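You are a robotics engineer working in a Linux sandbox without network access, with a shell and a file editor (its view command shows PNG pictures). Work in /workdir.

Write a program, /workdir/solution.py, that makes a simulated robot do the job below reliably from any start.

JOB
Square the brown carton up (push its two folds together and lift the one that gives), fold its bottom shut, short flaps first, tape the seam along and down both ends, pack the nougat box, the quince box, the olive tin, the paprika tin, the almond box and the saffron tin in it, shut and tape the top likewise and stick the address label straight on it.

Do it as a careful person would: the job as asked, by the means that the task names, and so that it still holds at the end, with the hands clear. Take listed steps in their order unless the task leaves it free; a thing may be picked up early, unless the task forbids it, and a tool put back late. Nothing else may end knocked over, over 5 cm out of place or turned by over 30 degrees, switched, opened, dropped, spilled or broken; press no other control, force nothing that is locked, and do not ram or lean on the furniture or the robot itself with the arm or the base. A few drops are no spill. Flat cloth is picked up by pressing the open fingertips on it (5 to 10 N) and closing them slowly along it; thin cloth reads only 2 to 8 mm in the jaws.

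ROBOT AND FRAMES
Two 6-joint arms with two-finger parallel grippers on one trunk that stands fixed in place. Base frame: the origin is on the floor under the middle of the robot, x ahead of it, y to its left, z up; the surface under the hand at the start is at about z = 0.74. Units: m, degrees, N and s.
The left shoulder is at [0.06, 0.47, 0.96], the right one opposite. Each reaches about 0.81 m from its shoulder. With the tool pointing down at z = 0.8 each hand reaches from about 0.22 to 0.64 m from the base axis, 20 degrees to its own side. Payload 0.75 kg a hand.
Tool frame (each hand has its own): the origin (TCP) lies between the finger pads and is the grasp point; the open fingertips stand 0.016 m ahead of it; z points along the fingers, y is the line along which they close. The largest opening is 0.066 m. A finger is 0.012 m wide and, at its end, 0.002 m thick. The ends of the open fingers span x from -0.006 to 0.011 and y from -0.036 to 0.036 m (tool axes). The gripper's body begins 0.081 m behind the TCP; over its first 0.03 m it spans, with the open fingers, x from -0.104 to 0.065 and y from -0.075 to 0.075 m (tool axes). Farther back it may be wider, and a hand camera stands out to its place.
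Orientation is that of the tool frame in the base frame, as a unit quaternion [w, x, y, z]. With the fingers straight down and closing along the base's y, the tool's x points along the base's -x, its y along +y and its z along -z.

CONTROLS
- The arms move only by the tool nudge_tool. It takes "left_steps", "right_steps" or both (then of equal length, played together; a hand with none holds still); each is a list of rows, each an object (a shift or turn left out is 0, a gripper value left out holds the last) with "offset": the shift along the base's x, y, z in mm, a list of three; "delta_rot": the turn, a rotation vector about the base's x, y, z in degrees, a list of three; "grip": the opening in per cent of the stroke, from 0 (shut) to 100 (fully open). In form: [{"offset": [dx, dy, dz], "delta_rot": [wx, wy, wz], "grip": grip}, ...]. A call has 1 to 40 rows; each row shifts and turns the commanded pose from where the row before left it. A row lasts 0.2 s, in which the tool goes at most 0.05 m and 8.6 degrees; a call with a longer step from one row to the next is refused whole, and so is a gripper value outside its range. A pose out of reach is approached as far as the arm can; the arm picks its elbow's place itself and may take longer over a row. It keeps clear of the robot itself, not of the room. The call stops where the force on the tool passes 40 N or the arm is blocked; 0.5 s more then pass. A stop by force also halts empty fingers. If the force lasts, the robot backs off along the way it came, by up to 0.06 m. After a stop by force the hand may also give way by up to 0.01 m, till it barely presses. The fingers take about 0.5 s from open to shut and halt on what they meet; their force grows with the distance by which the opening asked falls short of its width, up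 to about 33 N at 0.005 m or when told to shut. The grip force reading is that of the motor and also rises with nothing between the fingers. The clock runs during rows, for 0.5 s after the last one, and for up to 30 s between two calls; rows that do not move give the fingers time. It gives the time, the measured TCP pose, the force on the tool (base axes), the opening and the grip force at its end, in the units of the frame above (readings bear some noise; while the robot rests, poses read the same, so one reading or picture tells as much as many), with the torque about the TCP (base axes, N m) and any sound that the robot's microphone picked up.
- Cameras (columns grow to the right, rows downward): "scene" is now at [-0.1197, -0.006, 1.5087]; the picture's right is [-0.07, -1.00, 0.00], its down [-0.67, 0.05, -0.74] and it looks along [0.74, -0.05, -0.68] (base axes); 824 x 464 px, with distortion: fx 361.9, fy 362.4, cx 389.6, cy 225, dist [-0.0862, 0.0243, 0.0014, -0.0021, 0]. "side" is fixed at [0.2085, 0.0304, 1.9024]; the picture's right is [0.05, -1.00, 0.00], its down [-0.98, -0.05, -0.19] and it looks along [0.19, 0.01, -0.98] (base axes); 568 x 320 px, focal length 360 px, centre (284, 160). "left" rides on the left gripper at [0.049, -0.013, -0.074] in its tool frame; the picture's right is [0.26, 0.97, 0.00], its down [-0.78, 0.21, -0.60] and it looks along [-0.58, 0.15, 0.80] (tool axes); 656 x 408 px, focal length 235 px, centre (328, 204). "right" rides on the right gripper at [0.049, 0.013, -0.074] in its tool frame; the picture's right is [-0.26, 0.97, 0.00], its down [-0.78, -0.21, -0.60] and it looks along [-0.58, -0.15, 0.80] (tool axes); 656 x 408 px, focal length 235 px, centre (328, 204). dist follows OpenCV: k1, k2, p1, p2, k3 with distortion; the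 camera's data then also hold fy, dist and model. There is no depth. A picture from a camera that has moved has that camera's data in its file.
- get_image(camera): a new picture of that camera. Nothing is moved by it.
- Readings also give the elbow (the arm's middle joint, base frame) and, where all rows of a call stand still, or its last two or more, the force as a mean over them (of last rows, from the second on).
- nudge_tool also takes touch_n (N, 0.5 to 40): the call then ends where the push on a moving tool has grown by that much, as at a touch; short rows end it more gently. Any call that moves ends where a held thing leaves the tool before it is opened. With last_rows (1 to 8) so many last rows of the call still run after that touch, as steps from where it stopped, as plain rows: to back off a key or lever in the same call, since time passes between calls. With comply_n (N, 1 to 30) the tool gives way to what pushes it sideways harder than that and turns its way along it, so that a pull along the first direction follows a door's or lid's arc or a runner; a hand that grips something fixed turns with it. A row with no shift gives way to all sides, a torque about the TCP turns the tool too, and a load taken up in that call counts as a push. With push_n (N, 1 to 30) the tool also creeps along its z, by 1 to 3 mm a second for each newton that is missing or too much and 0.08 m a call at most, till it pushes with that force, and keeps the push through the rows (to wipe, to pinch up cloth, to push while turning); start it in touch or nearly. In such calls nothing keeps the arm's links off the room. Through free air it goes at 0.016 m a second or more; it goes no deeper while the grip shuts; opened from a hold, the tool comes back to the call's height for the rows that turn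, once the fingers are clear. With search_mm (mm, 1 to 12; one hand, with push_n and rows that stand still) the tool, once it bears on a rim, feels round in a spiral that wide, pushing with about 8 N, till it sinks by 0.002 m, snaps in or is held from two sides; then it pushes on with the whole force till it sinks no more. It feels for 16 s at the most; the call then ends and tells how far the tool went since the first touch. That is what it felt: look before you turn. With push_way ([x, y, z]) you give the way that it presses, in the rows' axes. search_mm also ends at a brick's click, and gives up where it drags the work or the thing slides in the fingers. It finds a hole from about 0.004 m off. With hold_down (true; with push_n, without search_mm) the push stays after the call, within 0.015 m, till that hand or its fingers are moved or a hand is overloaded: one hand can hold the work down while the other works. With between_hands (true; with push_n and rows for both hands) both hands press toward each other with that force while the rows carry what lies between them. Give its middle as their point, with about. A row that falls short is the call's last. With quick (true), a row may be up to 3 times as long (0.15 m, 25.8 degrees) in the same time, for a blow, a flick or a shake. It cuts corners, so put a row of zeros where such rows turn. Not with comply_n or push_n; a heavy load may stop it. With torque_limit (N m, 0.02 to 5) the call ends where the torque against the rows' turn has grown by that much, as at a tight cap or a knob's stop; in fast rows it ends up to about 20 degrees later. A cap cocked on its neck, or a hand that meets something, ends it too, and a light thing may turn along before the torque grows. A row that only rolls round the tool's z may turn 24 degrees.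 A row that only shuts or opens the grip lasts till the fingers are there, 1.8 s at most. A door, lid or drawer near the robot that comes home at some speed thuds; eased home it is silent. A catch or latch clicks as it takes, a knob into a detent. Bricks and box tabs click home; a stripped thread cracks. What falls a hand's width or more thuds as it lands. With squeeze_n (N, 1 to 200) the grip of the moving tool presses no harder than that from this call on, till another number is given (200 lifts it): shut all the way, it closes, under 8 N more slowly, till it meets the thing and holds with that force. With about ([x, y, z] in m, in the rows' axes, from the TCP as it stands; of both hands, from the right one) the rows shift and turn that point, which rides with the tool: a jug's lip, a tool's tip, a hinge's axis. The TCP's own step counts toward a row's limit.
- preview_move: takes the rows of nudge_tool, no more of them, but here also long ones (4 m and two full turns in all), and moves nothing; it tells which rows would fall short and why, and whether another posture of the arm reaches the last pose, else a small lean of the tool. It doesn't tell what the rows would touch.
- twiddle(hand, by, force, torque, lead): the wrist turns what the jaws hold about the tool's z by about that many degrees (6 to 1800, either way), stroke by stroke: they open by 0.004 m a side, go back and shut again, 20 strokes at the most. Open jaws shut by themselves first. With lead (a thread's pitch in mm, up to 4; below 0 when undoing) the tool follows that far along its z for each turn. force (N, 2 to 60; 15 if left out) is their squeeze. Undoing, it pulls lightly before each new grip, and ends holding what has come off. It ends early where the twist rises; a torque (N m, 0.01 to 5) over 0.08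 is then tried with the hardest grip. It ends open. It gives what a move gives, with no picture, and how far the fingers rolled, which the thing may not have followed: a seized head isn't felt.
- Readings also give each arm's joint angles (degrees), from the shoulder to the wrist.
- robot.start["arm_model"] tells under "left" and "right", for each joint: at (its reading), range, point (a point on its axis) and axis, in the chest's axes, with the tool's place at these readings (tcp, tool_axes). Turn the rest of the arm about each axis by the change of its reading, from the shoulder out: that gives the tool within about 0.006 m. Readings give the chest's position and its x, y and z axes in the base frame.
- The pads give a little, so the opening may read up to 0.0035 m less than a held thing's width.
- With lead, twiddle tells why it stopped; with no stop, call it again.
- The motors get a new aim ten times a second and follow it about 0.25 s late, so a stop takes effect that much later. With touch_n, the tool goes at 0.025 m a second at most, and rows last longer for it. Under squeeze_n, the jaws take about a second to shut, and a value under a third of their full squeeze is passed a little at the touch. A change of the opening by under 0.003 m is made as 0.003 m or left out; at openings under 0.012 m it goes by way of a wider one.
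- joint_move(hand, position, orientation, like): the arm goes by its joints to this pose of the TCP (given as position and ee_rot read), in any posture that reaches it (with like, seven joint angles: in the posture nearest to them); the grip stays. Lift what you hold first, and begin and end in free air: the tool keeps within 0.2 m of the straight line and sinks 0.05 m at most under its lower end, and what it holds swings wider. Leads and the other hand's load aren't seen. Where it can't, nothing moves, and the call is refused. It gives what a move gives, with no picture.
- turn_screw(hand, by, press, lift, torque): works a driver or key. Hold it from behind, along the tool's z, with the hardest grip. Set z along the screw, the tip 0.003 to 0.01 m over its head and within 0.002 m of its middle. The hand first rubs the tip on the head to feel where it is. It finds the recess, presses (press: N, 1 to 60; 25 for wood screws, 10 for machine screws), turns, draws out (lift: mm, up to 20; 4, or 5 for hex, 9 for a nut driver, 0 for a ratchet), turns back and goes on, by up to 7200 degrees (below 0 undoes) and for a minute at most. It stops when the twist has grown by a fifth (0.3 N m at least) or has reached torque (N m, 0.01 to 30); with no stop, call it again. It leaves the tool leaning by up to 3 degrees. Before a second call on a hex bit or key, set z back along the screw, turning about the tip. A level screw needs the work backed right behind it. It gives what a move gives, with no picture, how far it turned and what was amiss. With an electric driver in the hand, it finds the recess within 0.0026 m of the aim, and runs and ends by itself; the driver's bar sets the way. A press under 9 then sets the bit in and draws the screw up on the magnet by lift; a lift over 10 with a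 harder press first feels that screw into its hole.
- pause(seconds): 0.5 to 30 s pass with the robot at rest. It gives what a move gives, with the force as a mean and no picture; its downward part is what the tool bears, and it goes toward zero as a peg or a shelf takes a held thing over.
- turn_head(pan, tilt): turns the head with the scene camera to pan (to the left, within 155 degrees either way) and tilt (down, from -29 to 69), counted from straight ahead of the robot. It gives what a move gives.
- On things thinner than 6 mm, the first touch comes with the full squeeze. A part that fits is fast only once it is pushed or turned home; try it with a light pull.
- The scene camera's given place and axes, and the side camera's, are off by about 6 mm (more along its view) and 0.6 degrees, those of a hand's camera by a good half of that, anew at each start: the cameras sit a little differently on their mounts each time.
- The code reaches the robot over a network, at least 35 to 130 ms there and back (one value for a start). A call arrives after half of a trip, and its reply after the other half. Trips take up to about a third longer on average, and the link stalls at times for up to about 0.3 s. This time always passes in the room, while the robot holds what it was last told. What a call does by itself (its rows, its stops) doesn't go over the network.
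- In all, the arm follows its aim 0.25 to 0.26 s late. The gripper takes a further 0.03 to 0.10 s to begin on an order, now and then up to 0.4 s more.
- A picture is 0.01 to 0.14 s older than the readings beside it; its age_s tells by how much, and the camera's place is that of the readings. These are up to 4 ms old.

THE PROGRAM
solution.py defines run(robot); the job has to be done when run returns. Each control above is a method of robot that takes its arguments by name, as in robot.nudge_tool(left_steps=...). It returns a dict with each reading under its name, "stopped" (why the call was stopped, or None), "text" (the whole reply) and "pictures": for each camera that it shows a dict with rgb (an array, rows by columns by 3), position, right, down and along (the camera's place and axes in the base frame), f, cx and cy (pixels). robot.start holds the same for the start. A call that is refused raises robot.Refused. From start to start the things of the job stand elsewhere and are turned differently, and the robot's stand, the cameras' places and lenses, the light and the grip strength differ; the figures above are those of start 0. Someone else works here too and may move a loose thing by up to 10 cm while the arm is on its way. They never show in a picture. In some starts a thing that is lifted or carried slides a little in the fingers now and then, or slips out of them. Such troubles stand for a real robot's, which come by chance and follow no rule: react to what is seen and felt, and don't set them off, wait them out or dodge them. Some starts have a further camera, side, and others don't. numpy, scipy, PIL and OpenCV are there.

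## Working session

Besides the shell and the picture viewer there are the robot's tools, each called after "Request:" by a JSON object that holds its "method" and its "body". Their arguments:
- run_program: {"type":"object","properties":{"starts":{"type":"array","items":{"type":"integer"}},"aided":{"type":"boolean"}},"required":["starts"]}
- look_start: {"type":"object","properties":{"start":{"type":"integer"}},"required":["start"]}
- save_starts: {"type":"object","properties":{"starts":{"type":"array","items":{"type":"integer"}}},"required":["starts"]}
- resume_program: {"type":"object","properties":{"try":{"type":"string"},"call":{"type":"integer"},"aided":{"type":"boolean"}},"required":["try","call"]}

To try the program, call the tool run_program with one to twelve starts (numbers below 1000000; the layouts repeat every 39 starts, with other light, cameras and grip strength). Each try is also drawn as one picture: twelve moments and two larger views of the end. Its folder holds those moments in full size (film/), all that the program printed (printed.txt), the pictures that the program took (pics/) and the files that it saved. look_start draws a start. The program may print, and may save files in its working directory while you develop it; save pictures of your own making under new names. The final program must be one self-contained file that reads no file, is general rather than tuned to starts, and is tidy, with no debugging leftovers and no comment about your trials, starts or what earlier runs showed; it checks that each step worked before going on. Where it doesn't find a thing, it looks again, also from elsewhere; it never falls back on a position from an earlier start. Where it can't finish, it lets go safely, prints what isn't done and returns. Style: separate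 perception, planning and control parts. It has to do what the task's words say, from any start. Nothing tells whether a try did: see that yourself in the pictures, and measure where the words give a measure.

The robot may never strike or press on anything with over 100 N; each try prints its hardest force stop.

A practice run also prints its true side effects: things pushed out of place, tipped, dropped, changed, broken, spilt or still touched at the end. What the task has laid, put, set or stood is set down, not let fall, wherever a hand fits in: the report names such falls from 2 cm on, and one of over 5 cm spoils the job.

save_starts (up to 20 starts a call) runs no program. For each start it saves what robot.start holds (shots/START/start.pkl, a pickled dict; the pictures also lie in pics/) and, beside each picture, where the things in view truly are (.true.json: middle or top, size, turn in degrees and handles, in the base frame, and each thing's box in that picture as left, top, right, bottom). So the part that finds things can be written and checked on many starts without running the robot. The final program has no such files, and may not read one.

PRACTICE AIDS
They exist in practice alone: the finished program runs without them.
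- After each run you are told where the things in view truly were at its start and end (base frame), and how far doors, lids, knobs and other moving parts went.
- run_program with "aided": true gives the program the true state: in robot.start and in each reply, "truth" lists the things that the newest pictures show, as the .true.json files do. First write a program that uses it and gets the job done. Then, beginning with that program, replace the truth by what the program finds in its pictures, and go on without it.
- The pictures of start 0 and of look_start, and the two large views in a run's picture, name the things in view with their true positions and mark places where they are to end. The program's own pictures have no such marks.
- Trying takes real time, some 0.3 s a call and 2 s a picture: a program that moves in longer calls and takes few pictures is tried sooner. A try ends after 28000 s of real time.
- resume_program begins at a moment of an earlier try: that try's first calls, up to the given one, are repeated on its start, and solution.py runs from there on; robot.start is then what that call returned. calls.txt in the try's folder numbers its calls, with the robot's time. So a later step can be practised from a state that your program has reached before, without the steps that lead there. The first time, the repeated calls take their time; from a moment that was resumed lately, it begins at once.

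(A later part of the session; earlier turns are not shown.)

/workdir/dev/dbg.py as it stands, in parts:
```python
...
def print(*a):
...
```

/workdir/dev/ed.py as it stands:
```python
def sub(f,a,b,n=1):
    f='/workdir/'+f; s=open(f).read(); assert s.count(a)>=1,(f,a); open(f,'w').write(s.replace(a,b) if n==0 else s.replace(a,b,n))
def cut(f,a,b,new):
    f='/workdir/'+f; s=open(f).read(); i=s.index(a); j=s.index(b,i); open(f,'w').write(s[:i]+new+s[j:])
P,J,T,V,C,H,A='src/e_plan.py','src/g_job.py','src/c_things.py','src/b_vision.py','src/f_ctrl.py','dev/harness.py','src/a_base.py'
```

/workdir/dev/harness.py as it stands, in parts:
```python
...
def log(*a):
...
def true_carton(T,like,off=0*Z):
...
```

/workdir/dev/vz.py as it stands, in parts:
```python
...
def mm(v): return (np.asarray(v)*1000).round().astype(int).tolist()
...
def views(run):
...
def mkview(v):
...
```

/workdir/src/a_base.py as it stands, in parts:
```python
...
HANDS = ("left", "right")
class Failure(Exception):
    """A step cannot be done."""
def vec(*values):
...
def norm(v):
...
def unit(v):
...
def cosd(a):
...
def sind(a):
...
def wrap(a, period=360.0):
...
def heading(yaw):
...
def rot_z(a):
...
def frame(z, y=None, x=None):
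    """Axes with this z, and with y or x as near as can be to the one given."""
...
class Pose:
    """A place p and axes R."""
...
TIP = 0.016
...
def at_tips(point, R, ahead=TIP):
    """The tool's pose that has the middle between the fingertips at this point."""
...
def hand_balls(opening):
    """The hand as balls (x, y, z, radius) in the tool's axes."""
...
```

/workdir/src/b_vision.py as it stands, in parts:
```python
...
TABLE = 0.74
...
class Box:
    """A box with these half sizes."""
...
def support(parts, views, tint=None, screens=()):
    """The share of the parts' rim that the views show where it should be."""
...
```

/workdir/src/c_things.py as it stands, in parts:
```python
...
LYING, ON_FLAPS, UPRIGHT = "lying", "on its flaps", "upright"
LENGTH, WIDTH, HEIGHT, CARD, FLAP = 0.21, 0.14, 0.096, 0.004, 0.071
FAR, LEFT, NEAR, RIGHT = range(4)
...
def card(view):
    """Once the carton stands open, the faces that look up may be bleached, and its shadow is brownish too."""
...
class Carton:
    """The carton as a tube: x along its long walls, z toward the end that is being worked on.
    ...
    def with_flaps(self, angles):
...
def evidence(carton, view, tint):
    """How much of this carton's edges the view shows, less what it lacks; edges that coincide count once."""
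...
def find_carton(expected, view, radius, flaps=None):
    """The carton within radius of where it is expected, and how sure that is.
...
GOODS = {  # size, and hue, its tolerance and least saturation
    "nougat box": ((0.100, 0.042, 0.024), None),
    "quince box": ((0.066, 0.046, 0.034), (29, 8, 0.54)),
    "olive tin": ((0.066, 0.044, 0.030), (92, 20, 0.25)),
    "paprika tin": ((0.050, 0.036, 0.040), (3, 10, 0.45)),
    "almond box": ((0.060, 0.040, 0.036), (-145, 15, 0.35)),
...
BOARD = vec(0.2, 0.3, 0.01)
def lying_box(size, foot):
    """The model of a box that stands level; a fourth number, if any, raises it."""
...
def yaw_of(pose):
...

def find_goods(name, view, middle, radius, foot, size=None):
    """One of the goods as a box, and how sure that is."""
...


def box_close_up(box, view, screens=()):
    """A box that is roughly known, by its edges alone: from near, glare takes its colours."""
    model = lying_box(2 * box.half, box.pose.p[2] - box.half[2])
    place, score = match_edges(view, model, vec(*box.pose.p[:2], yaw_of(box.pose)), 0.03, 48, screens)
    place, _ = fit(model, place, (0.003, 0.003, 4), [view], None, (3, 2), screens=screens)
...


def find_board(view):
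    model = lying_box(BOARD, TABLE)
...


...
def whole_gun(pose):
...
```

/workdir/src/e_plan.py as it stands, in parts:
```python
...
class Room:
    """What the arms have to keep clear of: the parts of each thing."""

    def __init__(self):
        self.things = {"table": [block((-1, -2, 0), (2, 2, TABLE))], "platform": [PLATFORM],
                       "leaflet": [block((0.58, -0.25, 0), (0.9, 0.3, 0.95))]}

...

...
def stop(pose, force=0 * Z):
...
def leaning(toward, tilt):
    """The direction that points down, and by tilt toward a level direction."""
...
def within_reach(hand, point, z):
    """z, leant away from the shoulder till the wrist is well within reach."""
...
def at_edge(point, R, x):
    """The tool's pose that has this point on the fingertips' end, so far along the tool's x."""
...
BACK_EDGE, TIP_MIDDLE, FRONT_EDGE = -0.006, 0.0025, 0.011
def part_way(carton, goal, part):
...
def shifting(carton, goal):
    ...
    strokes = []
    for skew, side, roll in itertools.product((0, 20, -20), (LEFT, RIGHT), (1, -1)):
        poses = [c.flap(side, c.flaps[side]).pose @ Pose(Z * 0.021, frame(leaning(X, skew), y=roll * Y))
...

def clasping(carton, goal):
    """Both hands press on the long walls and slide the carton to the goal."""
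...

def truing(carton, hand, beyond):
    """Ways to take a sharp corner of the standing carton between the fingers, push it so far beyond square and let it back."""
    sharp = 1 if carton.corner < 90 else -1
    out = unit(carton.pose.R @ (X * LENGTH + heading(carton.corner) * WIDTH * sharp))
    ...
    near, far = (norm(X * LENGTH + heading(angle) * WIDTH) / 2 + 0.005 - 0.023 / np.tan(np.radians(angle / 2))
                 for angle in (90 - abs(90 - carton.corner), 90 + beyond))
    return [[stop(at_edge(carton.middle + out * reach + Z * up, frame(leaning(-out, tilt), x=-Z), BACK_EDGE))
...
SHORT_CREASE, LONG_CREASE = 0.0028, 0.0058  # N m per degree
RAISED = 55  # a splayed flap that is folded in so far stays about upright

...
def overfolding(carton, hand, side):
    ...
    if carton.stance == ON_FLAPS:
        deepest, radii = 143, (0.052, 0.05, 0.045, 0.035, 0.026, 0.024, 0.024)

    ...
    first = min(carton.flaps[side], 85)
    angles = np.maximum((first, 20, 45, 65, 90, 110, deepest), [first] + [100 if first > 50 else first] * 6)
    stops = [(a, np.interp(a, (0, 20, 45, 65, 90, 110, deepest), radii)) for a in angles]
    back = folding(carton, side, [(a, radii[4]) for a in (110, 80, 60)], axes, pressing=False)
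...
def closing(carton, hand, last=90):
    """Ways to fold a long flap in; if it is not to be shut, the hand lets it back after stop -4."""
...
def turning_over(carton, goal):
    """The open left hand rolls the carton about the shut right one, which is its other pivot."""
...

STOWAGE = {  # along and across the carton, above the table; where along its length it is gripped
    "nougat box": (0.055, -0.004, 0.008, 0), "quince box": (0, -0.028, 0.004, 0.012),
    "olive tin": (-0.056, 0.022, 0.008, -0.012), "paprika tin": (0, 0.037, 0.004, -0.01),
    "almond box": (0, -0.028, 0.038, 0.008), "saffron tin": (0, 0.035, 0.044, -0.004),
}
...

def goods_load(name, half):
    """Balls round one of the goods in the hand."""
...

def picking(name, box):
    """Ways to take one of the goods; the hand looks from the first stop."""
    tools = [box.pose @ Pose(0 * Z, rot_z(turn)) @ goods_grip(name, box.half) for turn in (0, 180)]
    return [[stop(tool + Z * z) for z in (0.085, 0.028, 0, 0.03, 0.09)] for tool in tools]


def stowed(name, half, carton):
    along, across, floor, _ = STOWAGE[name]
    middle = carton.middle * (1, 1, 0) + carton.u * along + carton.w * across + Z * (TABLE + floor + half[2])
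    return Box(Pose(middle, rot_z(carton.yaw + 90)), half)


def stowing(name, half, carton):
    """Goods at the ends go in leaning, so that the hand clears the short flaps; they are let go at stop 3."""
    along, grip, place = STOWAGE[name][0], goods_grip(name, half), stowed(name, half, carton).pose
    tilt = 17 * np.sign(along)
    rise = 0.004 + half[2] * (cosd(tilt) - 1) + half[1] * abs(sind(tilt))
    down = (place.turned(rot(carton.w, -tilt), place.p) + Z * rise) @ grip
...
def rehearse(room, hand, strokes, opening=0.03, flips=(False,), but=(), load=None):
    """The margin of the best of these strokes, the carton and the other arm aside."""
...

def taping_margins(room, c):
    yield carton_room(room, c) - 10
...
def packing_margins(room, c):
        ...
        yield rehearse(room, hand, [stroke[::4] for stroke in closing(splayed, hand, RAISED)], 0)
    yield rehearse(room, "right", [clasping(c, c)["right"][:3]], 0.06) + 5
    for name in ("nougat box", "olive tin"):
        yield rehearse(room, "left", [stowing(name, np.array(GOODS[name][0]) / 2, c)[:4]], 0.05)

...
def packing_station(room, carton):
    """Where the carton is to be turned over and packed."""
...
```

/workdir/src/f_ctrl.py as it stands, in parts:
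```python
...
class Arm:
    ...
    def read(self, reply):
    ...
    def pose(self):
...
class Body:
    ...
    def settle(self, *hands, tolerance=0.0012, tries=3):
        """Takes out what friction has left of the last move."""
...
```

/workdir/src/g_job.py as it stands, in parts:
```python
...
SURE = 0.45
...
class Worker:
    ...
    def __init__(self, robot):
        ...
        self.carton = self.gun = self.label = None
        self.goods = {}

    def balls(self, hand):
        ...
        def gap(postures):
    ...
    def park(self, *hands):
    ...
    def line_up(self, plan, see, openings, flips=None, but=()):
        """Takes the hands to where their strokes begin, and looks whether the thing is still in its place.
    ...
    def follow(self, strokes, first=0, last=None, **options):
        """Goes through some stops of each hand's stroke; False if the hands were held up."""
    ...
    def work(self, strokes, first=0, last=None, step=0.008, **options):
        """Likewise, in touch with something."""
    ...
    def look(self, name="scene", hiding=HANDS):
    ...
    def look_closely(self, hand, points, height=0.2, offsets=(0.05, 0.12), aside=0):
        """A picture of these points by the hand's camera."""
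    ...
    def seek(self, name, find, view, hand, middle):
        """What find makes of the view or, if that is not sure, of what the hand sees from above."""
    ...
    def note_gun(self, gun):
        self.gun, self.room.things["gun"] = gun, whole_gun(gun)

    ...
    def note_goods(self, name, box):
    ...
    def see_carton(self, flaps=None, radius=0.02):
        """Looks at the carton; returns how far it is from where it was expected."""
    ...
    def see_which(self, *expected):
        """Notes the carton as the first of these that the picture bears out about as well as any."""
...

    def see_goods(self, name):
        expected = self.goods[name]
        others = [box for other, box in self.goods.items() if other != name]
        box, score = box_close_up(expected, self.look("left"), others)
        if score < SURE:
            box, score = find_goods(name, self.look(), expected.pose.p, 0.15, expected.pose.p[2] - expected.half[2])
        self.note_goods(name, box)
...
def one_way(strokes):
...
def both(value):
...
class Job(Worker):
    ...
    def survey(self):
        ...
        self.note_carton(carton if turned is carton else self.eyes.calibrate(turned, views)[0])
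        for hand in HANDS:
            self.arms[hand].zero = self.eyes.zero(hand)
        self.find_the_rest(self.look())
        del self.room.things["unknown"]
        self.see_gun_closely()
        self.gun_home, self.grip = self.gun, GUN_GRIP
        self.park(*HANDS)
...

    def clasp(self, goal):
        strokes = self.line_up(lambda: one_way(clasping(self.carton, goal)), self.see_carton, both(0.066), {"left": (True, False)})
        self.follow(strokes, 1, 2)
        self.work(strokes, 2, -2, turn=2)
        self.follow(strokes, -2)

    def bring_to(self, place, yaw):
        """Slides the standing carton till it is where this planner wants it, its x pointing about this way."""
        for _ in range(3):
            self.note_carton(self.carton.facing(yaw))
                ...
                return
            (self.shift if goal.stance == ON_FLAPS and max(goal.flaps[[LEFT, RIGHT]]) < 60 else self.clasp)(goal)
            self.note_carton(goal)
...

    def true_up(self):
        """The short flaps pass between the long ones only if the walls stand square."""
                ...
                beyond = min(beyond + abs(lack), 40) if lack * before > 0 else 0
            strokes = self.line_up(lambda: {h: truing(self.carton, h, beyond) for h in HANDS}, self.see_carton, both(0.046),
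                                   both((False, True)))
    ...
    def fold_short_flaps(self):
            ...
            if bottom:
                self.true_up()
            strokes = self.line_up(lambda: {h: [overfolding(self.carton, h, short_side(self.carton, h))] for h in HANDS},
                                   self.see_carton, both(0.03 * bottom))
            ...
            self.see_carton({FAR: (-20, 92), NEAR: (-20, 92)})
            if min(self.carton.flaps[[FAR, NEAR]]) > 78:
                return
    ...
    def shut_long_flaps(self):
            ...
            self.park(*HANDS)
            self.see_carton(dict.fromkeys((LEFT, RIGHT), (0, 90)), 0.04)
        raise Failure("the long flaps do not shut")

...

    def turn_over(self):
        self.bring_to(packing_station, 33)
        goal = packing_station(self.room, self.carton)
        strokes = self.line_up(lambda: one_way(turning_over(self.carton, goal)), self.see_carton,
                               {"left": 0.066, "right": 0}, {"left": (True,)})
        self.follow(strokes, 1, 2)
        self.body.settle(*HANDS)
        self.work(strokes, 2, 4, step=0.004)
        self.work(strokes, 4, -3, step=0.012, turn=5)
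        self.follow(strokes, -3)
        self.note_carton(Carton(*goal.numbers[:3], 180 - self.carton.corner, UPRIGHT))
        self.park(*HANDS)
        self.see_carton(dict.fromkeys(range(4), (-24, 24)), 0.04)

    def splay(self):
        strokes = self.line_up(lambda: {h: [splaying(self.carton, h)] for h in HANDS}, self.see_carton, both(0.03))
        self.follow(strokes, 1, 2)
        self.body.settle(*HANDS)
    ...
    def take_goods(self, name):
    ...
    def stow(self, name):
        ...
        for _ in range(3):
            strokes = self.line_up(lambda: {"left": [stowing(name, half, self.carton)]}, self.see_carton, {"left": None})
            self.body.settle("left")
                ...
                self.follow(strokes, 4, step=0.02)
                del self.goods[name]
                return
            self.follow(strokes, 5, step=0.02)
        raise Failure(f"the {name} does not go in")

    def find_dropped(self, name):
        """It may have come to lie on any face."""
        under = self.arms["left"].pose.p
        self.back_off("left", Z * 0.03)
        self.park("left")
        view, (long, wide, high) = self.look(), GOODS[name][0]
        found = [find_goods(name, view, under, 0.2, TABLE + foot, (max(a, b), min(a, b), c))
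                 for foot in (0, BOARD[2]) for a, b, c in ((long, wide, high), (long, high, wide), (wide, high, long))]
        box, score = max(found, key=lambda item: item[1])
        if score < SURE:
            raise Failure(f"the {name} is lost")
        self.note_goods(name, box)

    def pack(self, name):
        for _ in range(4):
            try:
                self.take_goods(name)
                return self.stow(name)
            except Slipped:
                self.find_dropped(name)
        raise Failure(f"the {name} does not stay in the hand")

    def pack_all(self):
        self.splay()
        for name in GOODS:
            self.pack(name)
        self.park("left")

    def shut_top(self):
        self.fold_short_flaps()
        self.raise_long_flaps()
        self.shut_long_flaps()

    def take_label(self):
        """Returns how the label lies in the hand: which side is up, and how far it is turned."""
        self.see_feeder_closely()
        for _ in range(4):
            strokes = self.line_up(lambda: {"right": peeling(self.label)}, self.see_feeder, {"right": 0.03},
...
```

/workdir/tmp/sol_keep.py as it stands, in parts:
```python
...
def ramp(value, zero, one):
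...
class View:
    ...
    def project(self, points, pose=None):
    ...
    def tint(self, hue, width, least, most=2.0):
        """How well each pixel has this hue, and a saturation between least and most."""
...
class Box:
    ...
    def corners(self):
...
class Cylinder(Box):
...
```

View /workdir/tmp/a.png

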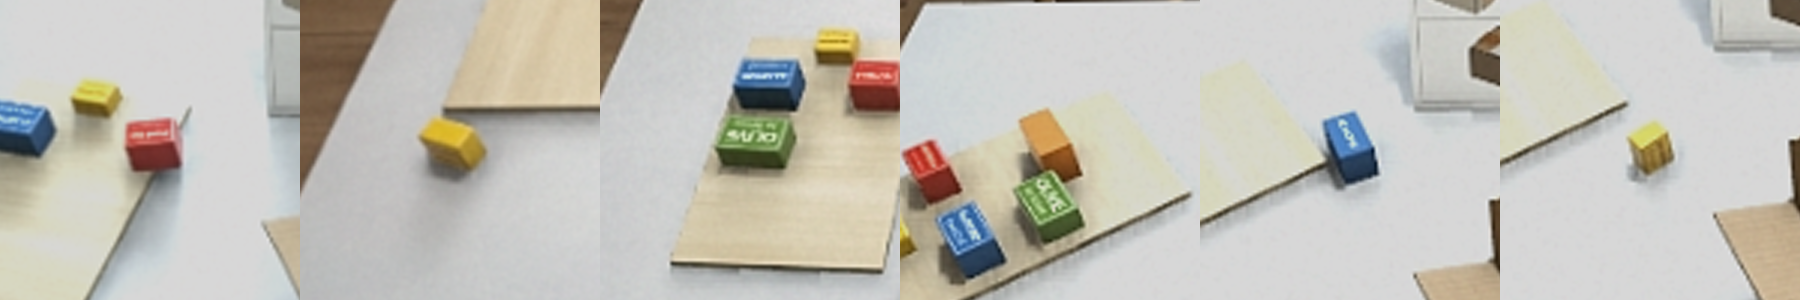

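```bash
cd /workdir && grep -n "^def \|^class \|    def " src/b_vision.py; sed -n '/^def fit/,/^def match_edges/p' src/b_vision.py; sed -n '/^def match_edges/,$p' src/b_vision.py
```

```text
9:def ramp(value, zero, one):
13:def sample(image, uv):
19:def disc(radius):
23:class View:
26:    def __init__(self, name, picture):
42:    def white(self):
52:    def project(self, points, pose=None):
62:    def hide(self, balls):
74:    def tint(self, hue, width, least, most=2.0):
80:    def on_plane(self, image, middle, radius, cell):
87:class Box:
93:    def __init__(self, pose, half):
96:    def corners(self):
99:    def edges(self, eye, step):
112:    def blocks(self, eye, points, beyond=False):
119:    def distance(self, points):
124:class Cylinder(Box):
128:    def __init__(self, pose, radius, half_height):
131:    def edges(self, eye, step):
146:    def blocks(self, eye, points, beyond=False):
155:    def distance(self, points):
161:class Sheet:
164:    def __init__(self, pose, polygon):
168:    def edges(self, eye, step):
176:    def blocks(self, eye, points, beyond=False):
183:class Edge:
186:    def __init__(self, start, end, out):
189:    def edges(self, eye, step):
194:    def blocks(self, eye, points, beyond=False):
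198:class Outline:
201:    def __init__(self, parts, view, only=None, screens=()):
221:    def search(self, reach, tint=None):
230:        def step_in(values):
248:    def misses(self, parts, pose=None):
255:def fit(model, guess, spread, views, tint=None, reaches=(10, 6, 3, 2), cameras=None, screens=(), prior=None):
265:    def misses(x):
286:def support(parts, views, tint=None, screens=()):
293:def match(view, likeness, model, middle, radius, yaws, cell=0.003, unlike=0):
319:def edge_gauge(view, blur):
324:    def gauge(outline, places):
332:def match_edges(view, model, guess, radius, turn, screens=(), cell=0.002):
def fit(model, guess, spread, views, tint=None, reaches=(10, 6, 3, 2), cameras=None, screens=(), prior=None):
    """Adjusts the numbers of a model till its edges lie on those in the views.

    model turns the numbers into parts, cameras (if given) into the views' poses; spread tells how
    far each may be off. Returns them and the share of the rim that was found where it should be.
    """
    x, spread = np.array(guess, float), np.array(spread, float)
    prior = x.copy() if prior is None else prior
    tints = [tint and tint(view) for view in views]

    def misses(x):
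        parts, poses = model(x), cameras(x) if cameras else [None] * len(views)
        return np.concatenate([outline.misses(parts, pose) for outline, pose in zip(outlines, poses)])

    for reach in reaches:
        for view, pose in zip(views, cameras(x) if cameras else ()):
            view.pose = pose
        outlines = [Outline(model(x), view, screens=screens).search(reach, t) for view, t in zip(views, tints)]
        trust = ramp(np.concatenate([outline.strength for outline in outlines]), 0.15, 0.5)
        left = misses(x)
        slopes = np.array([(misses(x + d * 1e-3) - left) / 1e-3 for d in np.diag(spread)]).T
        move = np.zeros(len(x))
        for scale in np.linspace(max(reach / 2, 0.7), max(reach / 6, 0.7), 6):
            weighted = slopes.T * trust / (1 + ((left + slopes @ move) / scale) ** 2) / (4 + scale ** 2)
            move = -np.linalg.solve(weighted @ slopes + np.eye(len(x)), weighted @ left + (x - prior) / spread)
        x = x + move * spread
    for view, pose in zip(views, cameras(x) if cameras else ()):
        view.pose = pose
    return x, support(model(x), views, tint, screens)


def support(parts, views, tint=None, screens=()):
    """The share of the parts' rim that the views show where it should be."""
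    outlines = [Outline(parts, view, screens=screens).search(3, tint and tint(view)) for view in views]
    found = sum((o.rim & (o.strength > 0.25) & (np.abs(o.offset) < 1.5)).sum() for o in outlines)
    return found / max(sum(o.rim.sum() for o in outlines), 20)


def match(view, likeness, model, middle, radius, yaws, cell=0.003, unlike=0):
    """Seeks a thing within radius of middle, by its likeness in each pixel.

    model turns (x, y, yaw) into parts, of which the first so many are unlike the thing.
    Returns the best (x, y, yaw) and its score, 1 at best.
    """
    eye, shadows = view.pose.p, []
    for yaw in yaws:
        rays = [part.corners() - eye for part in model(vec(*middle[:2], yaw))]
        shadows.append([(eye + r * (middle[2] - eye[2]) / np.minimum(r[:, 2:], -0.02) - middle)[:, :2] for r in rays])
    border = 0.012
    half = int(np.ceil((max(np.abs(s).max() for shadow in shadows for s in shadow) + border) / cell)) + 1
    seen = view.on_plane(2 * likeness - 1, middle, (round(radius / cell) + half) * cell, cell)
    best = (-9.0, None)
    for yaw, shadow in zip(yaws, shadows):
        inside = np.zeros((2 * half + 1,) * 2, np.float32)
        for i, points in reversed(list(enumerate(shadow))):
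            cv2.fillConvexPoly(inside, cv2.convexHull(np.int32((points / cell + half) * 16)), int(i >= unlike), shift=4)
        ring = cv2.dilate(inside, disc(border / cell)) - inside
        scores = cv2.matchTemplate(seen, 0.6 * inside / inside.sum() - 0.4 * ring / ring.sum(), cv2.TM_CCORR)
        _, score, _, place = cv2.minMaxLoc(scores)
        if score > best[0]:
            best = (score, vec(*(middle[:2] + (np.array(place) - len(scores) // 2) * cell), yaw))
    return best[1], best[0]


def edge_gauge(view, blur):
    """A function that tells how well an outline lies on edges of the picture, for each set of places of its points."""
    soft = np.log(cv2.GaussianBlur(view.rgb, (0, 0), blur) + 0.15)
    slopes = [cv2.Sobel(soft, -1, 1 - k, k) * view.clear[..., None] * blur / 8 for k in (0, 1)]

    def gauge(outline, places):
        uv = view.project(places)
        across, along = (np.linalg.norm(sum(sample(slopes[k], uv) * way[:, k:k + 1] for k in (0, 1)), axis=2)
                         for way in (outline.normal, outline.normal[:, ::-1] * (1, -1)))
        return np.clip((across - along) / 0.1, -0.3, 1).mean(1)
    return gauge


def match_edges(view, model, guess, radius, turn, screens=(), cell=0.002):
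def match_edges(view, model, guess, radius, turn, screens=(), cell=0.002):
    """The (x, y, yaw) near the guess at which the model's edges lie best on edges of the picture."""
    gauge = edge_gauge(view, max(0.6 * cell * view.focal[0] / norm(view.pose.p - model(guess)[0].pose.p), 0.8))
    steps = np.arange(-radius, radius + 1e-6, cell)
    shifts = np.array([(x, y, 0) for x in steps for y in steps])
    best = (-1.0, guess)
    for yaw in guess[2] + np.arange(-turn, turn + 1, 4):
        outline = Outline(model(vec(*guess[:2], yaw)), view, screens=screens)
        if len(outline.uv) > 10:
            scores = gauge(outline, outline.points + shifts[:, None])
            if scores.max() > best[0]:
                best = (scores.max(), vec(*(guess[:2] + shifts[scores.argmax(), :2]), yaw))
    return best[1], best[0]
```

```bash
cd /workdir && export PYTHONPATH=dev:tmp:$PYTHONPATH OMP_NUM_THREADS=1 && sed -n 23,86p src/b_vision.py && cat > tmp/k5.py <<'E'
from vz import *
import glob
from multiprocessing import Pool
def one(r):
    O=[]
    for v in views(r):
        if v['name']!='left' or 'see_goods' not in v['by'] : continue
        w=mkview(v); name=[n for n in GOODS if n in v['goods']][0]; t=v['T'].get(name)
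        if not t: continue
        long,wide,high=GOODS[name][0]; e=v['goods'][name]; foot=TABLE+(.01 if abs(t['centre'][2]-.75-high/2)<.002 or r=='096_start97' and v['n']==295 else 0)
        others=[b for n,b in v['goods'].items() if n!=name]; S=[]
        for size in ((long, wide, high), (long, high, wide), (max(wide,high), min(wide,high), long)):
            box=lying_box(size,foot)(vec(*e.pose.p[:2],yaw_of(e.pose)))[0]
            b,s=box_close_up(box,w,others); S.append((s,support([b],[w],None,others)))
        S=np.array(S); k=0 if t['tilt']<45 else 1
        O.append((r,v['n'],name,t['tilt'],S,S[:,0].argmax()==k,S[:,1].argmax()==k,S.sum(1).argmax()==k))
    return O
O=sum(Pool().map(one,'086_start17 090_start87 096_start91 096_start97 096_start90 096_start92 096_start96 096_start101'.split()),[])
print(len(O),[sum(o[i] for o in O) for i in (5,6,7)])
for o in O:
    if o[3] or not o[7]: print(*o[:4],o[4].round(2).tolist())
E
python3 tmp/k5.py
```

```text
class View:
    """A picture, balanced on the white table, and the place of its camera."""

    def __init__(self, name, picture):
        self.name, self.picture = name, picture
        self.told = Pose(picture["position"], frame(picture["along"], x=np.array(picture["right"], float)))
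        self.pose = self.told
        self.joints = None
        self.focal = vec(picture["f"], picture.get("fy", picture["f"]))
        self.centre = vec(picture["cx"], picture["cy"]) - 0.5
        self.distortion = np.array(picture.get("dist", np.zeros(5)), float)
        self.rgb = picture["rgb"].astype(np.float32)
        self.clear = np.ones(self.rgb.shape[:2], np.float32)
        self.rgb /= self.white()
        r, g, b = cv2.split(cv2.GaussianBlur(self.rgb, (0, 0), 0.7))
        self.value = np.maximum(np.maximum(r, g), b)
        self.saturation = (self.value - np.minimum(np.minimum(r, g), b)) / (self.value + 0.03)
        self.hue = atan2d((g - b) * 0.866, r - (g + b) / 2)

    def white(self):
        table = np.stack(np.meshgrid(np.linspace(0.3, 0.6, 30), np.linspace(-0.6, 0.6, 90), [TABLE]), -1)[:, :, 0]
        for pixels in (sample(self.rgb, self.project(table)).reshape(-1, 3), self.rgb[::4, ::4].reshape(-1, 3)):
            pixels = pixels[pixels.min(1) > np.maximum(0.8 * pixels.max(1), 110)]
            if len(pixels) > 100:
                bluish = pixels[:, 2] / pixels[:, 0]
                pixels = pixels[bluish >= np.percentile(bluish, 30)]
                return np.median(pixels[pixels.min(1) >= np.median(pixels.min(1))], 0)
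        return np.float32(215)

    def project(self, points, pose=None):
        local = (pose or self.pose).inverse() @ points
        flat = local[..., :2] / np.maximum(local[..., 2:], 1e-3)
        if self.distortion.any():
            k1, k2, p1, p2, _ = self.distortion
            square = np.minimum((flat ** 2).sum(-1, keepdims=True), 4)
            skew = 2 * (flat @ (p2, p1))[..., None]
            flat = flat * (1 + k1 * square + k2 * square ** 2 + skew) + square * (p2, p1)
        return flat * self.focal + self.centre

    def hide(self, balls):
        """Marks where the robot, given as balls (x, y, z, radius), is in the picture."""
        height, width = self.clear.shape
        uv = np.stack(np.meshgrid(np.arange(1.5, width, 4), np.arange(1.5, height, 4)), -1)
        flat = cv2.undistortPoints(((uv - self.centre) / self.focal).reshape(-1, 1, 2), np.eye(3), self.distortion)
        rays = np.c_[flat[:, 0], np.ones(len(flat))]
        rays /= np.linalg.norm(rays, axis=1, keepdims=True)
        middles = self.pose.inverse() @ balls[:, :3]
        grazing = (middles ** 2).sum(1) - balls[:, 3] ** 2
        hit = (rays @ middles[grazing > 0].T > np.sqrt(grazing[grazing > 0])).any(1)
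        self.clear = cv2.resize(np.float32(~hit).reshape(uv.shape[:2]), (width, height))

    def tint(self, hue, width, least, most=2.0):
        """How well each pixel has this hue, and a saturation between least and most."""
        return np.float32(ramp(np.abs(wrap(self.hue - hue)), width + 5, width - 1)
                          * ramp(self.saturation, least - 0.05, least + 0.05)
                          * ramp(self.saturation, most + 0.05, most - 0.05))

    def on_plane(self, image, middle, radius, cell):
        """The picture as seen from above on the level plane through middle: x along rows, y down."""
        steps = np.arange(-round(radius / cell), round(radius / cell) + 1) * cell
        uv = self.project(np.stack(np.meshgrid(steps, steps, [0]), -1)[:, :, 0] + middle)
        return sample(image, uv) * sample(self.clear, uv)


61 [np.int64(57), np.int64(41), np.int64(47)]
086_start17 277 paprika tin 0 [[0.74, 0.44], [0.7, 0.78], [0.66, 0.54]]
086_start17 287 paprika tin 0 [[0.61, 0.47], [0.53, 0.58], [0.54, 0.46]]
090_start87 269 paprika tin 0 [[0.72, 0.39], [0.59, 0.55], [0.66, 0.54]]
090_start87 302 saffron tin 0 [[0.62, 0.52], [0.65, 0.64], [0.58, 0.49]]
090_start87 314 saffron tin 90 [[0.6, 0.54], [0.77, 0.74], [0.71, 0.65]]
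090_start87 316 saffron tin 90 [[0.6, 0.67], [0.79, 0.67], [0.73, 0.67]]
096_start91 318 olive tin 0 [[0.74, 0.38], [0.5, 0.42], [0.6, 0.64]]
096_start91 328 olive tin 0 [[0.71, 0.37], [0.5, 0.32], [0.59, 0.5]]
096_start97 295 quince box 90 [[0.61, 0.64], [0.89, 0.98], [0.62, 0.72]]
096_start97 330 paprika tin 0 [[0.73, 0.57], [0.74, 0.67], [0.69, 0.52]]
096_start97 359 almond box 90 [[0.75, 0.51], [0.94, 0.99], [0.67, 0.76]]
096_start92 297 olive tin 0 [[0.62, 0.26], [0.45, 0.45], [0.53, 0.4]]
096_start92 350 saffron tin 0 [[0.66, 0.45], [0.67, 0.64], [0.83, 0.67]]
096_start96 309 paprika tin 0 [[0.7, 0.43], [0.62, 0.38], [0.73, 0.47]]
096_start96 311 paprika tin 0 [[0.73, 0.47], [0.64, 0.66], [0.63, 0.63]]
096_start96 346 saffron tin 0 [[0.73, 0.46], [0.7, 0.69], [0.72, 0.7]]
096_start96 348 saffron tin 0 [[0.7, 0.39], [0.53, 0.6], [0.57, 0.57]]
096_start101 313 olive tin 0 [[0.68, 0.48], [0.57, 0.42], [0.64, 0.56]]
```

```bash
cd /workdir && export PYTHONPATH=dev:tmp:$PYTHONPATH OMP_NUM_THREADS=1 && cat > tmp/e1.py <<'E'
from ed import *
# goods: finding after a drop
sub(T,'''def box_close_up(box, view, screens=()):''','''def box_close_up(box, view, screens=(), turn=48):''')
sub(T,"yaw_of(box.pose)), 0.03, 48, screens)","yaw_of(box.pose)), 0.03, turn, screens)")
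sub(T,'''def find_board(view):''','''def find_moved_goods(name, box, view, before, middle):
    """Where one of the goods has got to since the view before: its old place, if no other shows a change."""
    colour = GOODS[name][1]
    likeness = ramp(np.abs(cv2.blur(view.rgb - before.rgb, (3, 3))).max(2), 0.04, 0.1) * before.clear
    if colour:
        likeness = likeness * view.tint(colour[0], colour[1] + 8, 0.65 * colour[2])
    likeness = cv2.fillConvexPoly(np.float32(likeness), cv2.convexHull(np.int32(view.project(box.corners()))), 0.5)
    place = middle
    for span in (0.4, 0.03):
        place, _ = match(view, likeness, lying_box(2 * box.half, TABLE + 0.005), vec(*place[:2], TABLE + 0.02), span,
                         range(0, 180, 15), 0.004)
    return place


def box_on_any_face(name, place, foot, views, screens):
    """One of the goods as two close views agree on it, and how sure that is."""
    long, wide, high = GOODS[name][0]
    found = []
    for size in ((long, wide, high), (long, high, wide), (max(wide, high), min(wide, high), long)):
        (box, score), (other, more) = (box_close_up(lying_box(size, foot)(place)[0], view, screens, 88) for view in views)
        found.append((box, (score + more) / 2 - 10 * norm(box.pose.p - other.pose.p)))
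    return max(found, key=lambda item: item[1])


def find_board(view):''')
sub(T,'''def find_goods(name, view, middle, radius, foot, size=None):''','''def find_goods(name, view, middle, radius, foot, size=None):''')
E
python3 tmp/e1.py; cat > tmp/k4.py <<'E'
from vz import *
for r in '086_start17 090_start87 096_start91 096_start97'.split():
    prev=None
    for v in views(r):
        if v['name']!='scene': continue
        if 'find_dropped' in v['by']:
            w=mkview(v); gone=[n for n in GOODS if n in v['goods']][0]; t=v['T'].get(gone); b=v['goods'][gone]; t0=time.time()
            p=find_moved_goods(gone,b,w,mkview(prev),(b.pose.p+v['carton'].middle)/2)
            print(r,v['n'],prev['n'],gone,mm(p[:2]-(t['centre']+v['off'])[:2]),wrap(p[2]-t['yaw'],180),'%.1f'%(time.time()-t0))
        prev=v
E
python3 tmp/k4.py
```

```text
086_start17 285 268 paprika tin [8, 6] 6.0 0.1
090_start87 312 293 saffron tin [159, 9] -72.0 0.1
096_start91 326 309 olive tin [7, 8] 4.0 0.1
096_start97 293 279 quince box [19, 50] 11.0 0.1
096_start97 357 339 almond box [-84, 228] 4.0 0.1
096_start97 384 365 saffron tin [4, 323] -14.0 0.1
```

```bash
cd /workdir && export PYTHONPATH=dev:tmp:$PYTHONPATH OMP_NUM_THREADS=1 && sed -i "s/^        prev=v/        if 'splay' in v['by'] or 'find_dropped' in v['by']: prev=v/" tmp/k4.py && python3 tmp/k4.py
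```

```text
086_start17 285 223 paprika tin [8, 6] 6.0 0.1
090_start87 312 217 saffron tin [7, 1] -27.0 0.1
096_start91 326 280 olive tin [7, 4] 4.0 0.1
096_start97 293 268 quince box [15, 14] -4.0 0.1
096_start97 357 293 almond box [0, 0] -11.0 0.1
096_start97 384 357 saffron tin [8, 3] -29.0 0.1
```

```bash
cd /workdir && export PYTHONPATH=dev:tmp:$PYTHONPATH OMP_NUM_THREADS=1 && cat > tmp/k6.py <<'E'
from vz import *
import glob
from multiprocessing import Pool
def one(d):
    r=os.path.basename(d); O=[]
    if not os.path.exists(d+'/views.pkl') or 'turning' not in open(d+'/log.txt').read(): return O
    try: V=views(r)
    except Exception: return O
    for v in V:
        if v['name']=='scene' and 'turn_over' in v['by'] and v['by'][0]=='see_carton' and ('turn_over'==v['by'][2] or 'turn_over'==v['by'][1]):
            w=mkview(v); e=v['carton']; t=true_carton(v['T'],e,v['off'])
            if not t: continue
            up=Carton(*t.numbers[:3],90,UPRIGHT); dn=Carton(*t.numbers[:3],90,ON_FLAPS,(90,)*4); o=''
            for g in (up,dn):
                c,b=find_carton(g,w,.04); o+='  %.2f ev %d'%(b,evidence(c,w,card(w)))
            O.append('%s %d %s %s'%(r,v['n'],t.stance[:2],o))
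    return O
for O in Pool().map(one,sorted(glob.glob('runs/0[89]*_*'))):
    for o in O: print(o)
E
python3 tmp/k6.py
```

```text
083_start3 199 up   0.95 ev 69  0.88 ev 51
086_start17 209 up   0.98 ev 59  0.90 ev 41
086_start3 213 up   0.93 ev 65  0.90 ev 48
090_start83 212 up   0.96 ev 73  0.87 ev 49
090_start86 229 up   0.95 ev 63  0.92 ev 49
090_start87 202 up   0.97 ev 66  0.89 ev 47
096_start101 263 up   0.98 ev 58  0.90 ev 43
096_start90 250 up   1.00 ev 73  0.83 ev 52
096_start91 265 up   0.99 ev 58  0.89 ev 46
096_start92 249 up   0.99 ev 79  0.80 ev 54
096_start96 242 up   0.88 ev 74  0.77 ev 50
096_start97 253 up   0.97 ev 62  0.89 ev 47
```

```bash
cd /workdir && export PYTHONPATH=dev:tmp:$PYTHONPATH OMP_NUM_THREADS=1 && sed -i "s/'turn_over' in v\['by'\] and v\['by'\]\[0\]=='see_carton' and (.*):/v['by'][0]=='is_taped' and v['carton'].stance==ON_FLAPS:/; s/0\[89\]/096/" tmp/k6.py && python3 tmp/k6.py; grep -n "" runs/096_start99/log.txt | sed -n 18,34p | cut -c1-150
```

```text
096_start100 202 on   0.71 ev 52  0.83 ev 48
096_start101 203 on   0.71 ev 41  0.90 ev 41
096_start90 190 on   0.70 ev 48  0.99 ev 52
096_start91 208 on   0.72 ev 41  0.90 ev 39
096_start92 189 on   0.79 ev 51  0.89 ev 59
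096_start96 182 on   0.59 ev 49  0.84 ev 44
096_start97 193 on   0.77 ev 44  0.88 ev 38
096_start98 182 on   0.76 ev 41  0.93 ev 38
096_start99 189 on   0.83 ev 49  0.94 ev 50
18:  !237 t480 send  left hand out of reach, approached as far as the arm can  [-0.5, 1.8, 1.2] [-0.3, 1.0, 0.6]
19:  !238 t481 send  left hand out of reach, approached as far as the arm can  [-0.9, 1.8, 1.7] [1.6, 0.5, 0.0]
20:  !239 t485 send  left hand out of reach, approached as far as the arm can  [-2.5, 6.0, -1.7] [0.3, -8.9, -0.3]
21:  !240 t485 send  left hand out of reach, approached as far as the arm can  [-1.5, 5.9, -2.4] [1.1, -10.1, 0.2]
22:  !241 t486 send  left hand out of reach, approached as far as the arm can  [-2.5, 5.6, -2.3] [2.0, -9.1, -0.1]
23:  turn_over 246 ? up [357, 27] y-8 c91.5 [-1, 0, 0, -5]
24:== packing the goods call 246 t501
25:  line_up 249 on [356, 28] y-8 c88.4 [90, 90, 90, 90] !!VISION up [357, 26] y-9 c92.0 [-1, 0, -1, -3]
26:  !251 t516 send stopped in row 14 (left hand): the force on the tool passed its limit at 51  [-0.1, 2.1, 4.9] [-1.3, -1.9, -0.6]
27:  !254 t523 send stopped in row 6 (left hand): the force on the tool passed its limit at 45   [-1.6, 1.6, 4.9] [-0.2, -0.7, -1.2]
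28:  splay 258 ? up [362, 12] y-10 c90.6 [-1, -2, 0, -75]
29:  line_up 269 on [364, 14] y-8 c88.4 [90, 90, 90, 90] !!VISION up [362, 12] y-10 c90.3 [-1, -2, 0, -75]
30:  !272 t554 send stopped in row 7 (left hand): the force on the tool passed its limit at 48   [-0.1, 1.4, 4.6] [0.0, -0.4, 0.6]
31:  !274 t557 send stopped in row 8 (left hand): the force on the tool passed its limit at 45   [0.0, 1.6, 3.8] [0.5, 0.7, 0.0]
32:  !276 t559 send stopped in row 7 (left hand): the force on the tool passed its limit at 42   [1.1, -1.8, 3.2] [1.3, 0.3, 0.3]
33:  line_up 279 on [381, -13] y-7 c88.4 [90, 90, 90, 90] !!VISION up [379, -16] y-10 c89.6 [-1, -1, 0, -75]
34:  line_up 281 on [381, -13] y-7 c88.4 [90, 90, 90, 90] !!VISION up [379, -16] y-10 c89.0 [-1, -1, -1, -75]
```

```bash
cd /workdir && export PYTHONPATH=dev:tmp:$PYTHONPATH OMP_NUM_THREADS=1 && cat > tmp/e2.py <<'E'
from ed import *
# clasp by two corners
cut(P,'def clasping(carton, goal):','def truing(','''def clasping(carton, goal, hand):
    """Ways to take a corner of the carton between the open fingers and, with the other hand, slide it to the goal."""
    side, strokes = 1 if hand == "left" else -1, []
    squeeze = 6 * (carton.stance == UPRIGHT)
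    for slant, tilt in itertools.product((35, 25, 50), (65, 52)):
        corner = X * LENGTH / 2 + heading(carton.corner) * WIDTH / 2 + (0.004, 0.004, 0)
        between = (corner - vec(cosd(slant), sind(slant), 0) * 0.024) * side + Z * 0.028
        local = at_edge(between, frame(leaning(-heading(90 - slant) * side, tilt), x=-Z), BACK_EDGE)
        places = [part_way(carton, goal, part).pose for part in np.linspace(0, 1, 5)]
        before, after = ([stop(place @ (local + heading(45) * side * back + Z * up)) for back, up in
                          ((0.05, 0.03), (0.02, 0.003), (0.002, 0))] for place in (places[0], places[-1]))
        strokes.append(before + [stop(place @ local, -place.R @ unit(corner) * side * squeeze) for place in places] + after[::-1])
    return strokes


''')
sub(P,'''rehearse(room, "right", [clasping(c, c)["right"][:3]], 0.06) + 5''','''rehearse(room, "right", [stroke[:3] for stroke in clasping(c, c, "right")], 0.048) + 5''')
cut(J,'    def clasp(self, goal):','    def bring_to(','''    def clasp(self, goal):
        strokes = self.line_up(lambda: {h: clasping(self.carton, goal, h) for h in HANDS}, self.see_carton, both(0.048),
                               both((False, True)))
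        self.follow(strokes, 1, 2)
        self.body.settle(*HANDS)
        self.work(strokes, 2, -2, turn=2)
        self.follow(strokes, -2)

''')
sub(J,"max(goal.flaps[[LEFT, RIGHT]]) < 60 else","min(goal.flaps[[LEFT, RIGHT]]) < 15 else")
sub(P,'''    for skew, side, roll in itertools.product((0, 20, -20), (LEFT, RIGHT), (1, -1)):''','''    for skew, side, roll in itertools.product((0, 20, -20), [s for s in (LEFT, RIGHT) if carton.flaps[s] < 15], (1, -1)):''')
# truing
cut(J,'    def true_up(self):','            strokes = self.line_up(lambda: {h: truing(','''    def true_up(self, tolerance):
        """The flaps pass one another only if the walls stand square."""
        beyond, lack = 4.5, 0
        for _ in range(5):
            if abs(SQUARE - self.carton.corner) < tolerance:
                return
            self.bring_to(folding_place, -90)
            before, lack = lack, SQUARE - self.carton.corner
            if before:
                beyond = min(beyond + abs(lack), 40) if lack * before > 0 else 1
''')
sub(J,'''                self.true_up()
''','''                self.true_up(1.2)
                self.bring_to(folding_place, -90)
''')
sub(P,'''def truing(carton, hand, beyond):''','''SQUARE = 90.6  # folding the flaps takes a little off the corner's angle


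def truing(carton, hand, beyond):''')
sub(P,"sharp = 1 if carton.corner < 90 else -1","sharp = 1 if carton.corner < SQUARE else -1")
sub(P,"for angle in (90 - abs(90 - carton.corner), 90 + beyond))","for angle in (90 + (carton.corner - 90) * sharp, 90 + (SQUARE - 90) * sharp + beyond))")
sub(P,"deepest, radii = 143,","deepest, radii = 141,")
sub(P,'''    angles = np.maximum((first, 20, 45, 65, 90, 110, deepest), [first] + [100 if first > 50 else first] * 6)
''','''    angles = np.clip((first, 20, 45, 65, 90, 110, deepest), [first] + [100 if first > 50 else first] * 6,
                     110 if first > SHUT_ENOUGH else deepest)
''')
sub(P,'''RAISED = 55 ''','''SHUT_ENOUGH = 78  # for a short flap
RAISED = 55 ''')
sub(J,"[[FAR, NEAR]]) > 78:","[[FAR, NEAR]]) > SHUT_ENOUGH:")
sub(J,'''            self.see_carton(dict.fromkeys((LEFT, RIGHT), (0, 90)), 0.04)
        raise Failure("the long flaps do not shut")''','''            self.see_carton(dict.fromkeys((LEFT, RIGHT), (-10, 90)), 0.04)
            if self.carton.stance == ON_FLAPS:
                self.true_up(1.6)
        raise Failure("the long flaps do not shut")''')
# turning over
cut(J,'    def turn_over(self):','    def splay(','''    def turn_over(self):
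        for _ in range(3):
            self.bring_to(packing_station, 33)
            goal = packing_station(self.room, self.carton)
            strokes = self.line_up(lambda: one_way(turning_over(self.carton, goal)), self.see_carton,
                                   {"left": 0.066, "right": 0}, {"left": (True,)})
            self.follow(strokes, 1, 2)
            self.body.settle(*HANDS)
            self.work(strokes, 2, 4, step=0.004)
            self.work(strokes, 4, -3, step=0.012, turn=5)
            self.follow(strokes, -3)
            self.park(*HANDS)
            if self.see_which(Carton(*goal.numbers[:3], 180 - self.carton.corner, UPRIGHT), self.carton).stance == UPRIGHT:
                return self.see_carton(dict.fromkeys(range(4), (-24, 24)))
        raise Failure("the carton does not turn over")

''')
# goods
cut(P,'STOWAGE = {','def goods_load(','''STOWAGE = {  # its spot, along and across the carton; where along its length it is gripped
    "nougat box": ((0.055, -0.004), 0), "quince box": ((0, -0.028), 0.012), "olive tin": ((-0.056, 0.022), -0.012),
    "paprika tin": ((0, 0.036), -0.01), "almond box": ((0, -0.028), 0.008), "saffron tin": ((0, 0.036), -0.004),
}
EMPTY = {spot: 2 * CARD if spot[0] else CARD for spot, _ in STOWAGE.values()}  # how high the pile on each spot is


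def spot_for(name, half, piles):
    """Its own spot, unless it would stand out of the carton there."""
    return min((STOWAGE[name][0], STOWAGE["nougat box"][0]), key=lambda spot: max(piles[spot] + 2 * half[2], HEIGHT - CARD))


def goods_grip(name, half):
    return at_tips(vec(STOWAGE[name][1], 0, max(half[2] - 0.022, 0.008 - half[2])), frame(leaning(-X, 12), x=X))


''')
cut(P,'def picking(name, box):','    rise = 0.004','''def picking(name, box):
    """Ways to take one of the goods; the hand looks from the first stop."""
    ways = []
    for turn in (0, 180):
        tool = box.pose @ Pose(0 * Z, rot_z(turn)) @ goods_grip(name, box.half)
        tips = tool @ (Z * TIP)
        leant = at_tips(tips, frame(within_reach("left", tips, tool.R[:, 2]), y=tool.R[:, 1]))
        ways.append((tool.gap(leant)[1], [stop(leant + Z * z) for z in (0.085, 0.034, 0, 0.03, 0.09)]))
    return [stroke for _, stroke in sorted(ways, key=lambda way: way[0])]


def stowing(name, half, carton, piles):
    """Goods at the ends go in leaning, so that the hand clears the short flaps; they are let go at stop 3."""
    along, across = spot = spot_for(name, half, piles)
    middle = carton.middle * (1, 1, 0) + carton.u * along + carton.w * across + Z * (TABLE + piles[spot] + half[2])
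    grip, place, tilt = goods_grip(name, half), Pose(middle, rot_z(carton.yaw + 90)), 17 * np.sign(along)
''')
sub(P,"np.array(GOODS[name][0]) / 2, c)[:4]]","np.array(GOODS[name][0]) / 2, c, EMPTY)[:4]]")
sub(J,"[stowing(name, half, self.carton)]}","[stowing(name, half, self.carton, self.piles)]}")
sub(J,'''                del self.goods[name]
                return
''','''                self.piles[spot_for(name, half, self.piles)] += 2 * half[2]
                return
''')
sub(J,"        self.goods = {}\n","        self.goods, self.piles, self.overview = {}, dict(EMPTY), None\n")
sub(J,"expected.pose.p, 0.15, expected.pose.p[2] - expected.half[2])","expected.pose.p, 0.15, expected.pose.p[2] - expected.half[2],\n                                    2 * expected.half)")
cut(J,'    def find_dropped(self, name):','    def shut_top(','''    def find_dropped(self, name):
        """It may have come to lie on any face; returns whether that is outside the carton."""
        self.park("left")
        before, self.overview, box, middle = self.overview, self.look(), self.goods[name], self.carton.middle
        place = find_moved_goods(name, box, self.overview, before, (box.pose.p + middle) / 2)
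        point = vec(*place[:2], TABLE + BOARD[2])
        if Box(self.carton.pose, (LENGTH / 2, WIDTH / 2, HEIGHT / 2)).distance(point[None])[0] > 0.005:
            foot = TABLE + BOARD[2] * (self.room.things["board"][0].distance(point[None])[0] < 0.002)
            self.note_goods(name, lying_box(2 * box.half, foot)(place)[0])
            views = [self.look_closely("left", point, 0.17, (0.02, 0.05), Y * side) for side in (0.08, -0.08)]
            box, score = box_on_any_face(name, place, foot, views, self.goods_but(name))
            if score > SURE - 0.05:
                self.note_goods(name, box)
                return True
        self.seek(name, lambda v: find_goods(name, v, middle, 0.09, TABLE + 0.015), self.overview, "left", middle)
        self.room.things.pop(name, None)
        return False

    def pack(self, name):
        for _ in range(6):
            try:
                self.take_goods(name)
                return self.stow(name)
            except Slipped:
                if not self.find_dropped(name):
                    return
        raise Failure(f"the {name} does not stay in the hand")

    def pack_all(self):
        self.splay()
        self.overview = self.look()
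        for name in GOODS:
            self.pack(name)
            del self.goods[name]
        self.park("left")

''')
sub(J,'''    def see_goods(self, name):
        expected = self.goods[name]
        others = [box for other, box in self.goods.items() if other != name]
        box, score = box_close_up(expected, self.look("left"), others)
''','''    def goods_but(self, name):
        return [box for other, box in self.goods.items() if other != name]

    def see_goods(self, name):
        expected = self.goods[name]
        box, score = box_close_up(expected, self.look("left"), self.goods_but(name))
''')
# the gun is fetched beside the standing carton
sub(J,'''self.gun, self.room.things["gun"] = gun, whole_gun(gun)''','''self.gun, self.room.things["gun"] = gun, whole_gun(gun)''')
sub(P,'''    for hand in HANDS:
        yield rehearse(room, hand, [stroke[::4] for stroke in closing(c, hand)], 0)
    if c.stance''','''    yield fetching_room(room.gun_home, c)
    for hand in HANDS:
        yield rehearse(room, hand, [stroke[::4] for stroke in closing(c, hand)], 0)
    if c.stance''')
sub(P,'''def taping_margins(room, c):''','''def fetching_room(gun, carton):
    """How many millimetres the hand that takes the gun keeps from the shut carton."""
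    hand, parts = hand_balls(0.036), carton.with_flaps(dict.fromkeys(range(4), 90)).parts()
    return 1000 * min((part.distance(pose @ hand[:, :3]) - hand[:, 3]).min()
                      for pose, _ in fetching_gun(gun, GUN_GRIP) for part in parts)


def taping_margins(room, c):''')
sub(P,'''    """What the arms have to keep clear of: the parts of each thing."""

    def __init__(self):
''','''    """What the arms have to keep clear of: the parts of each thing; and where the tape gun belongs."""

    def __init__(self):
        self.gun_home = None
''')
sub(J,"self.gun_home","self.room.gun_home",0)
E
python3 tmp/e2.py; grep -n "gun_home" src/*.py; cat dev/vz.py | sed -n '/def rooms/,/^def /p'
```

```text
src/e_plan.py:28:        self.gun_home = None
src/e_plan.py:625:    yield fetching_room(room.gun_home, c)
src/g_job.py:277:        self.room.gun_home, self.grip = self.gun, GUN_GRIP
src/g_job.py:522:                strokes = {"right": fetching_gun(self.room.gun_home, self.grip + X * GUN_SAG)[::-1]}
src/g_job.py:536:            if norm(self.gun @ GUN_CENTRE - self.room.gun_home @ GUN_CENTRE) < 0.03 and self.gun.gap(self.room.gun_home)[1] < 18:
def rooms():
    o={}
    for s,(th,n,g) in pickle.load(open('/workdir/tmp/rooms.pkl','rb')).items():
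        r=Room(); r.things|={k:[Box(Pose(p,R),h) if t=='Box' else Cylinder(Pose(p,R),h[0],h[2]) for t,p,R,h in P] for k,P in th.items() if k not in('table','platform')}; o[s]=(r,Carton(*n,LYING),Pose(**g))
    return o
exec(open('/workdir/dev/harness.py').read().split('class Spy')[0].replace("def log(","def _log("))
def views(run):
```

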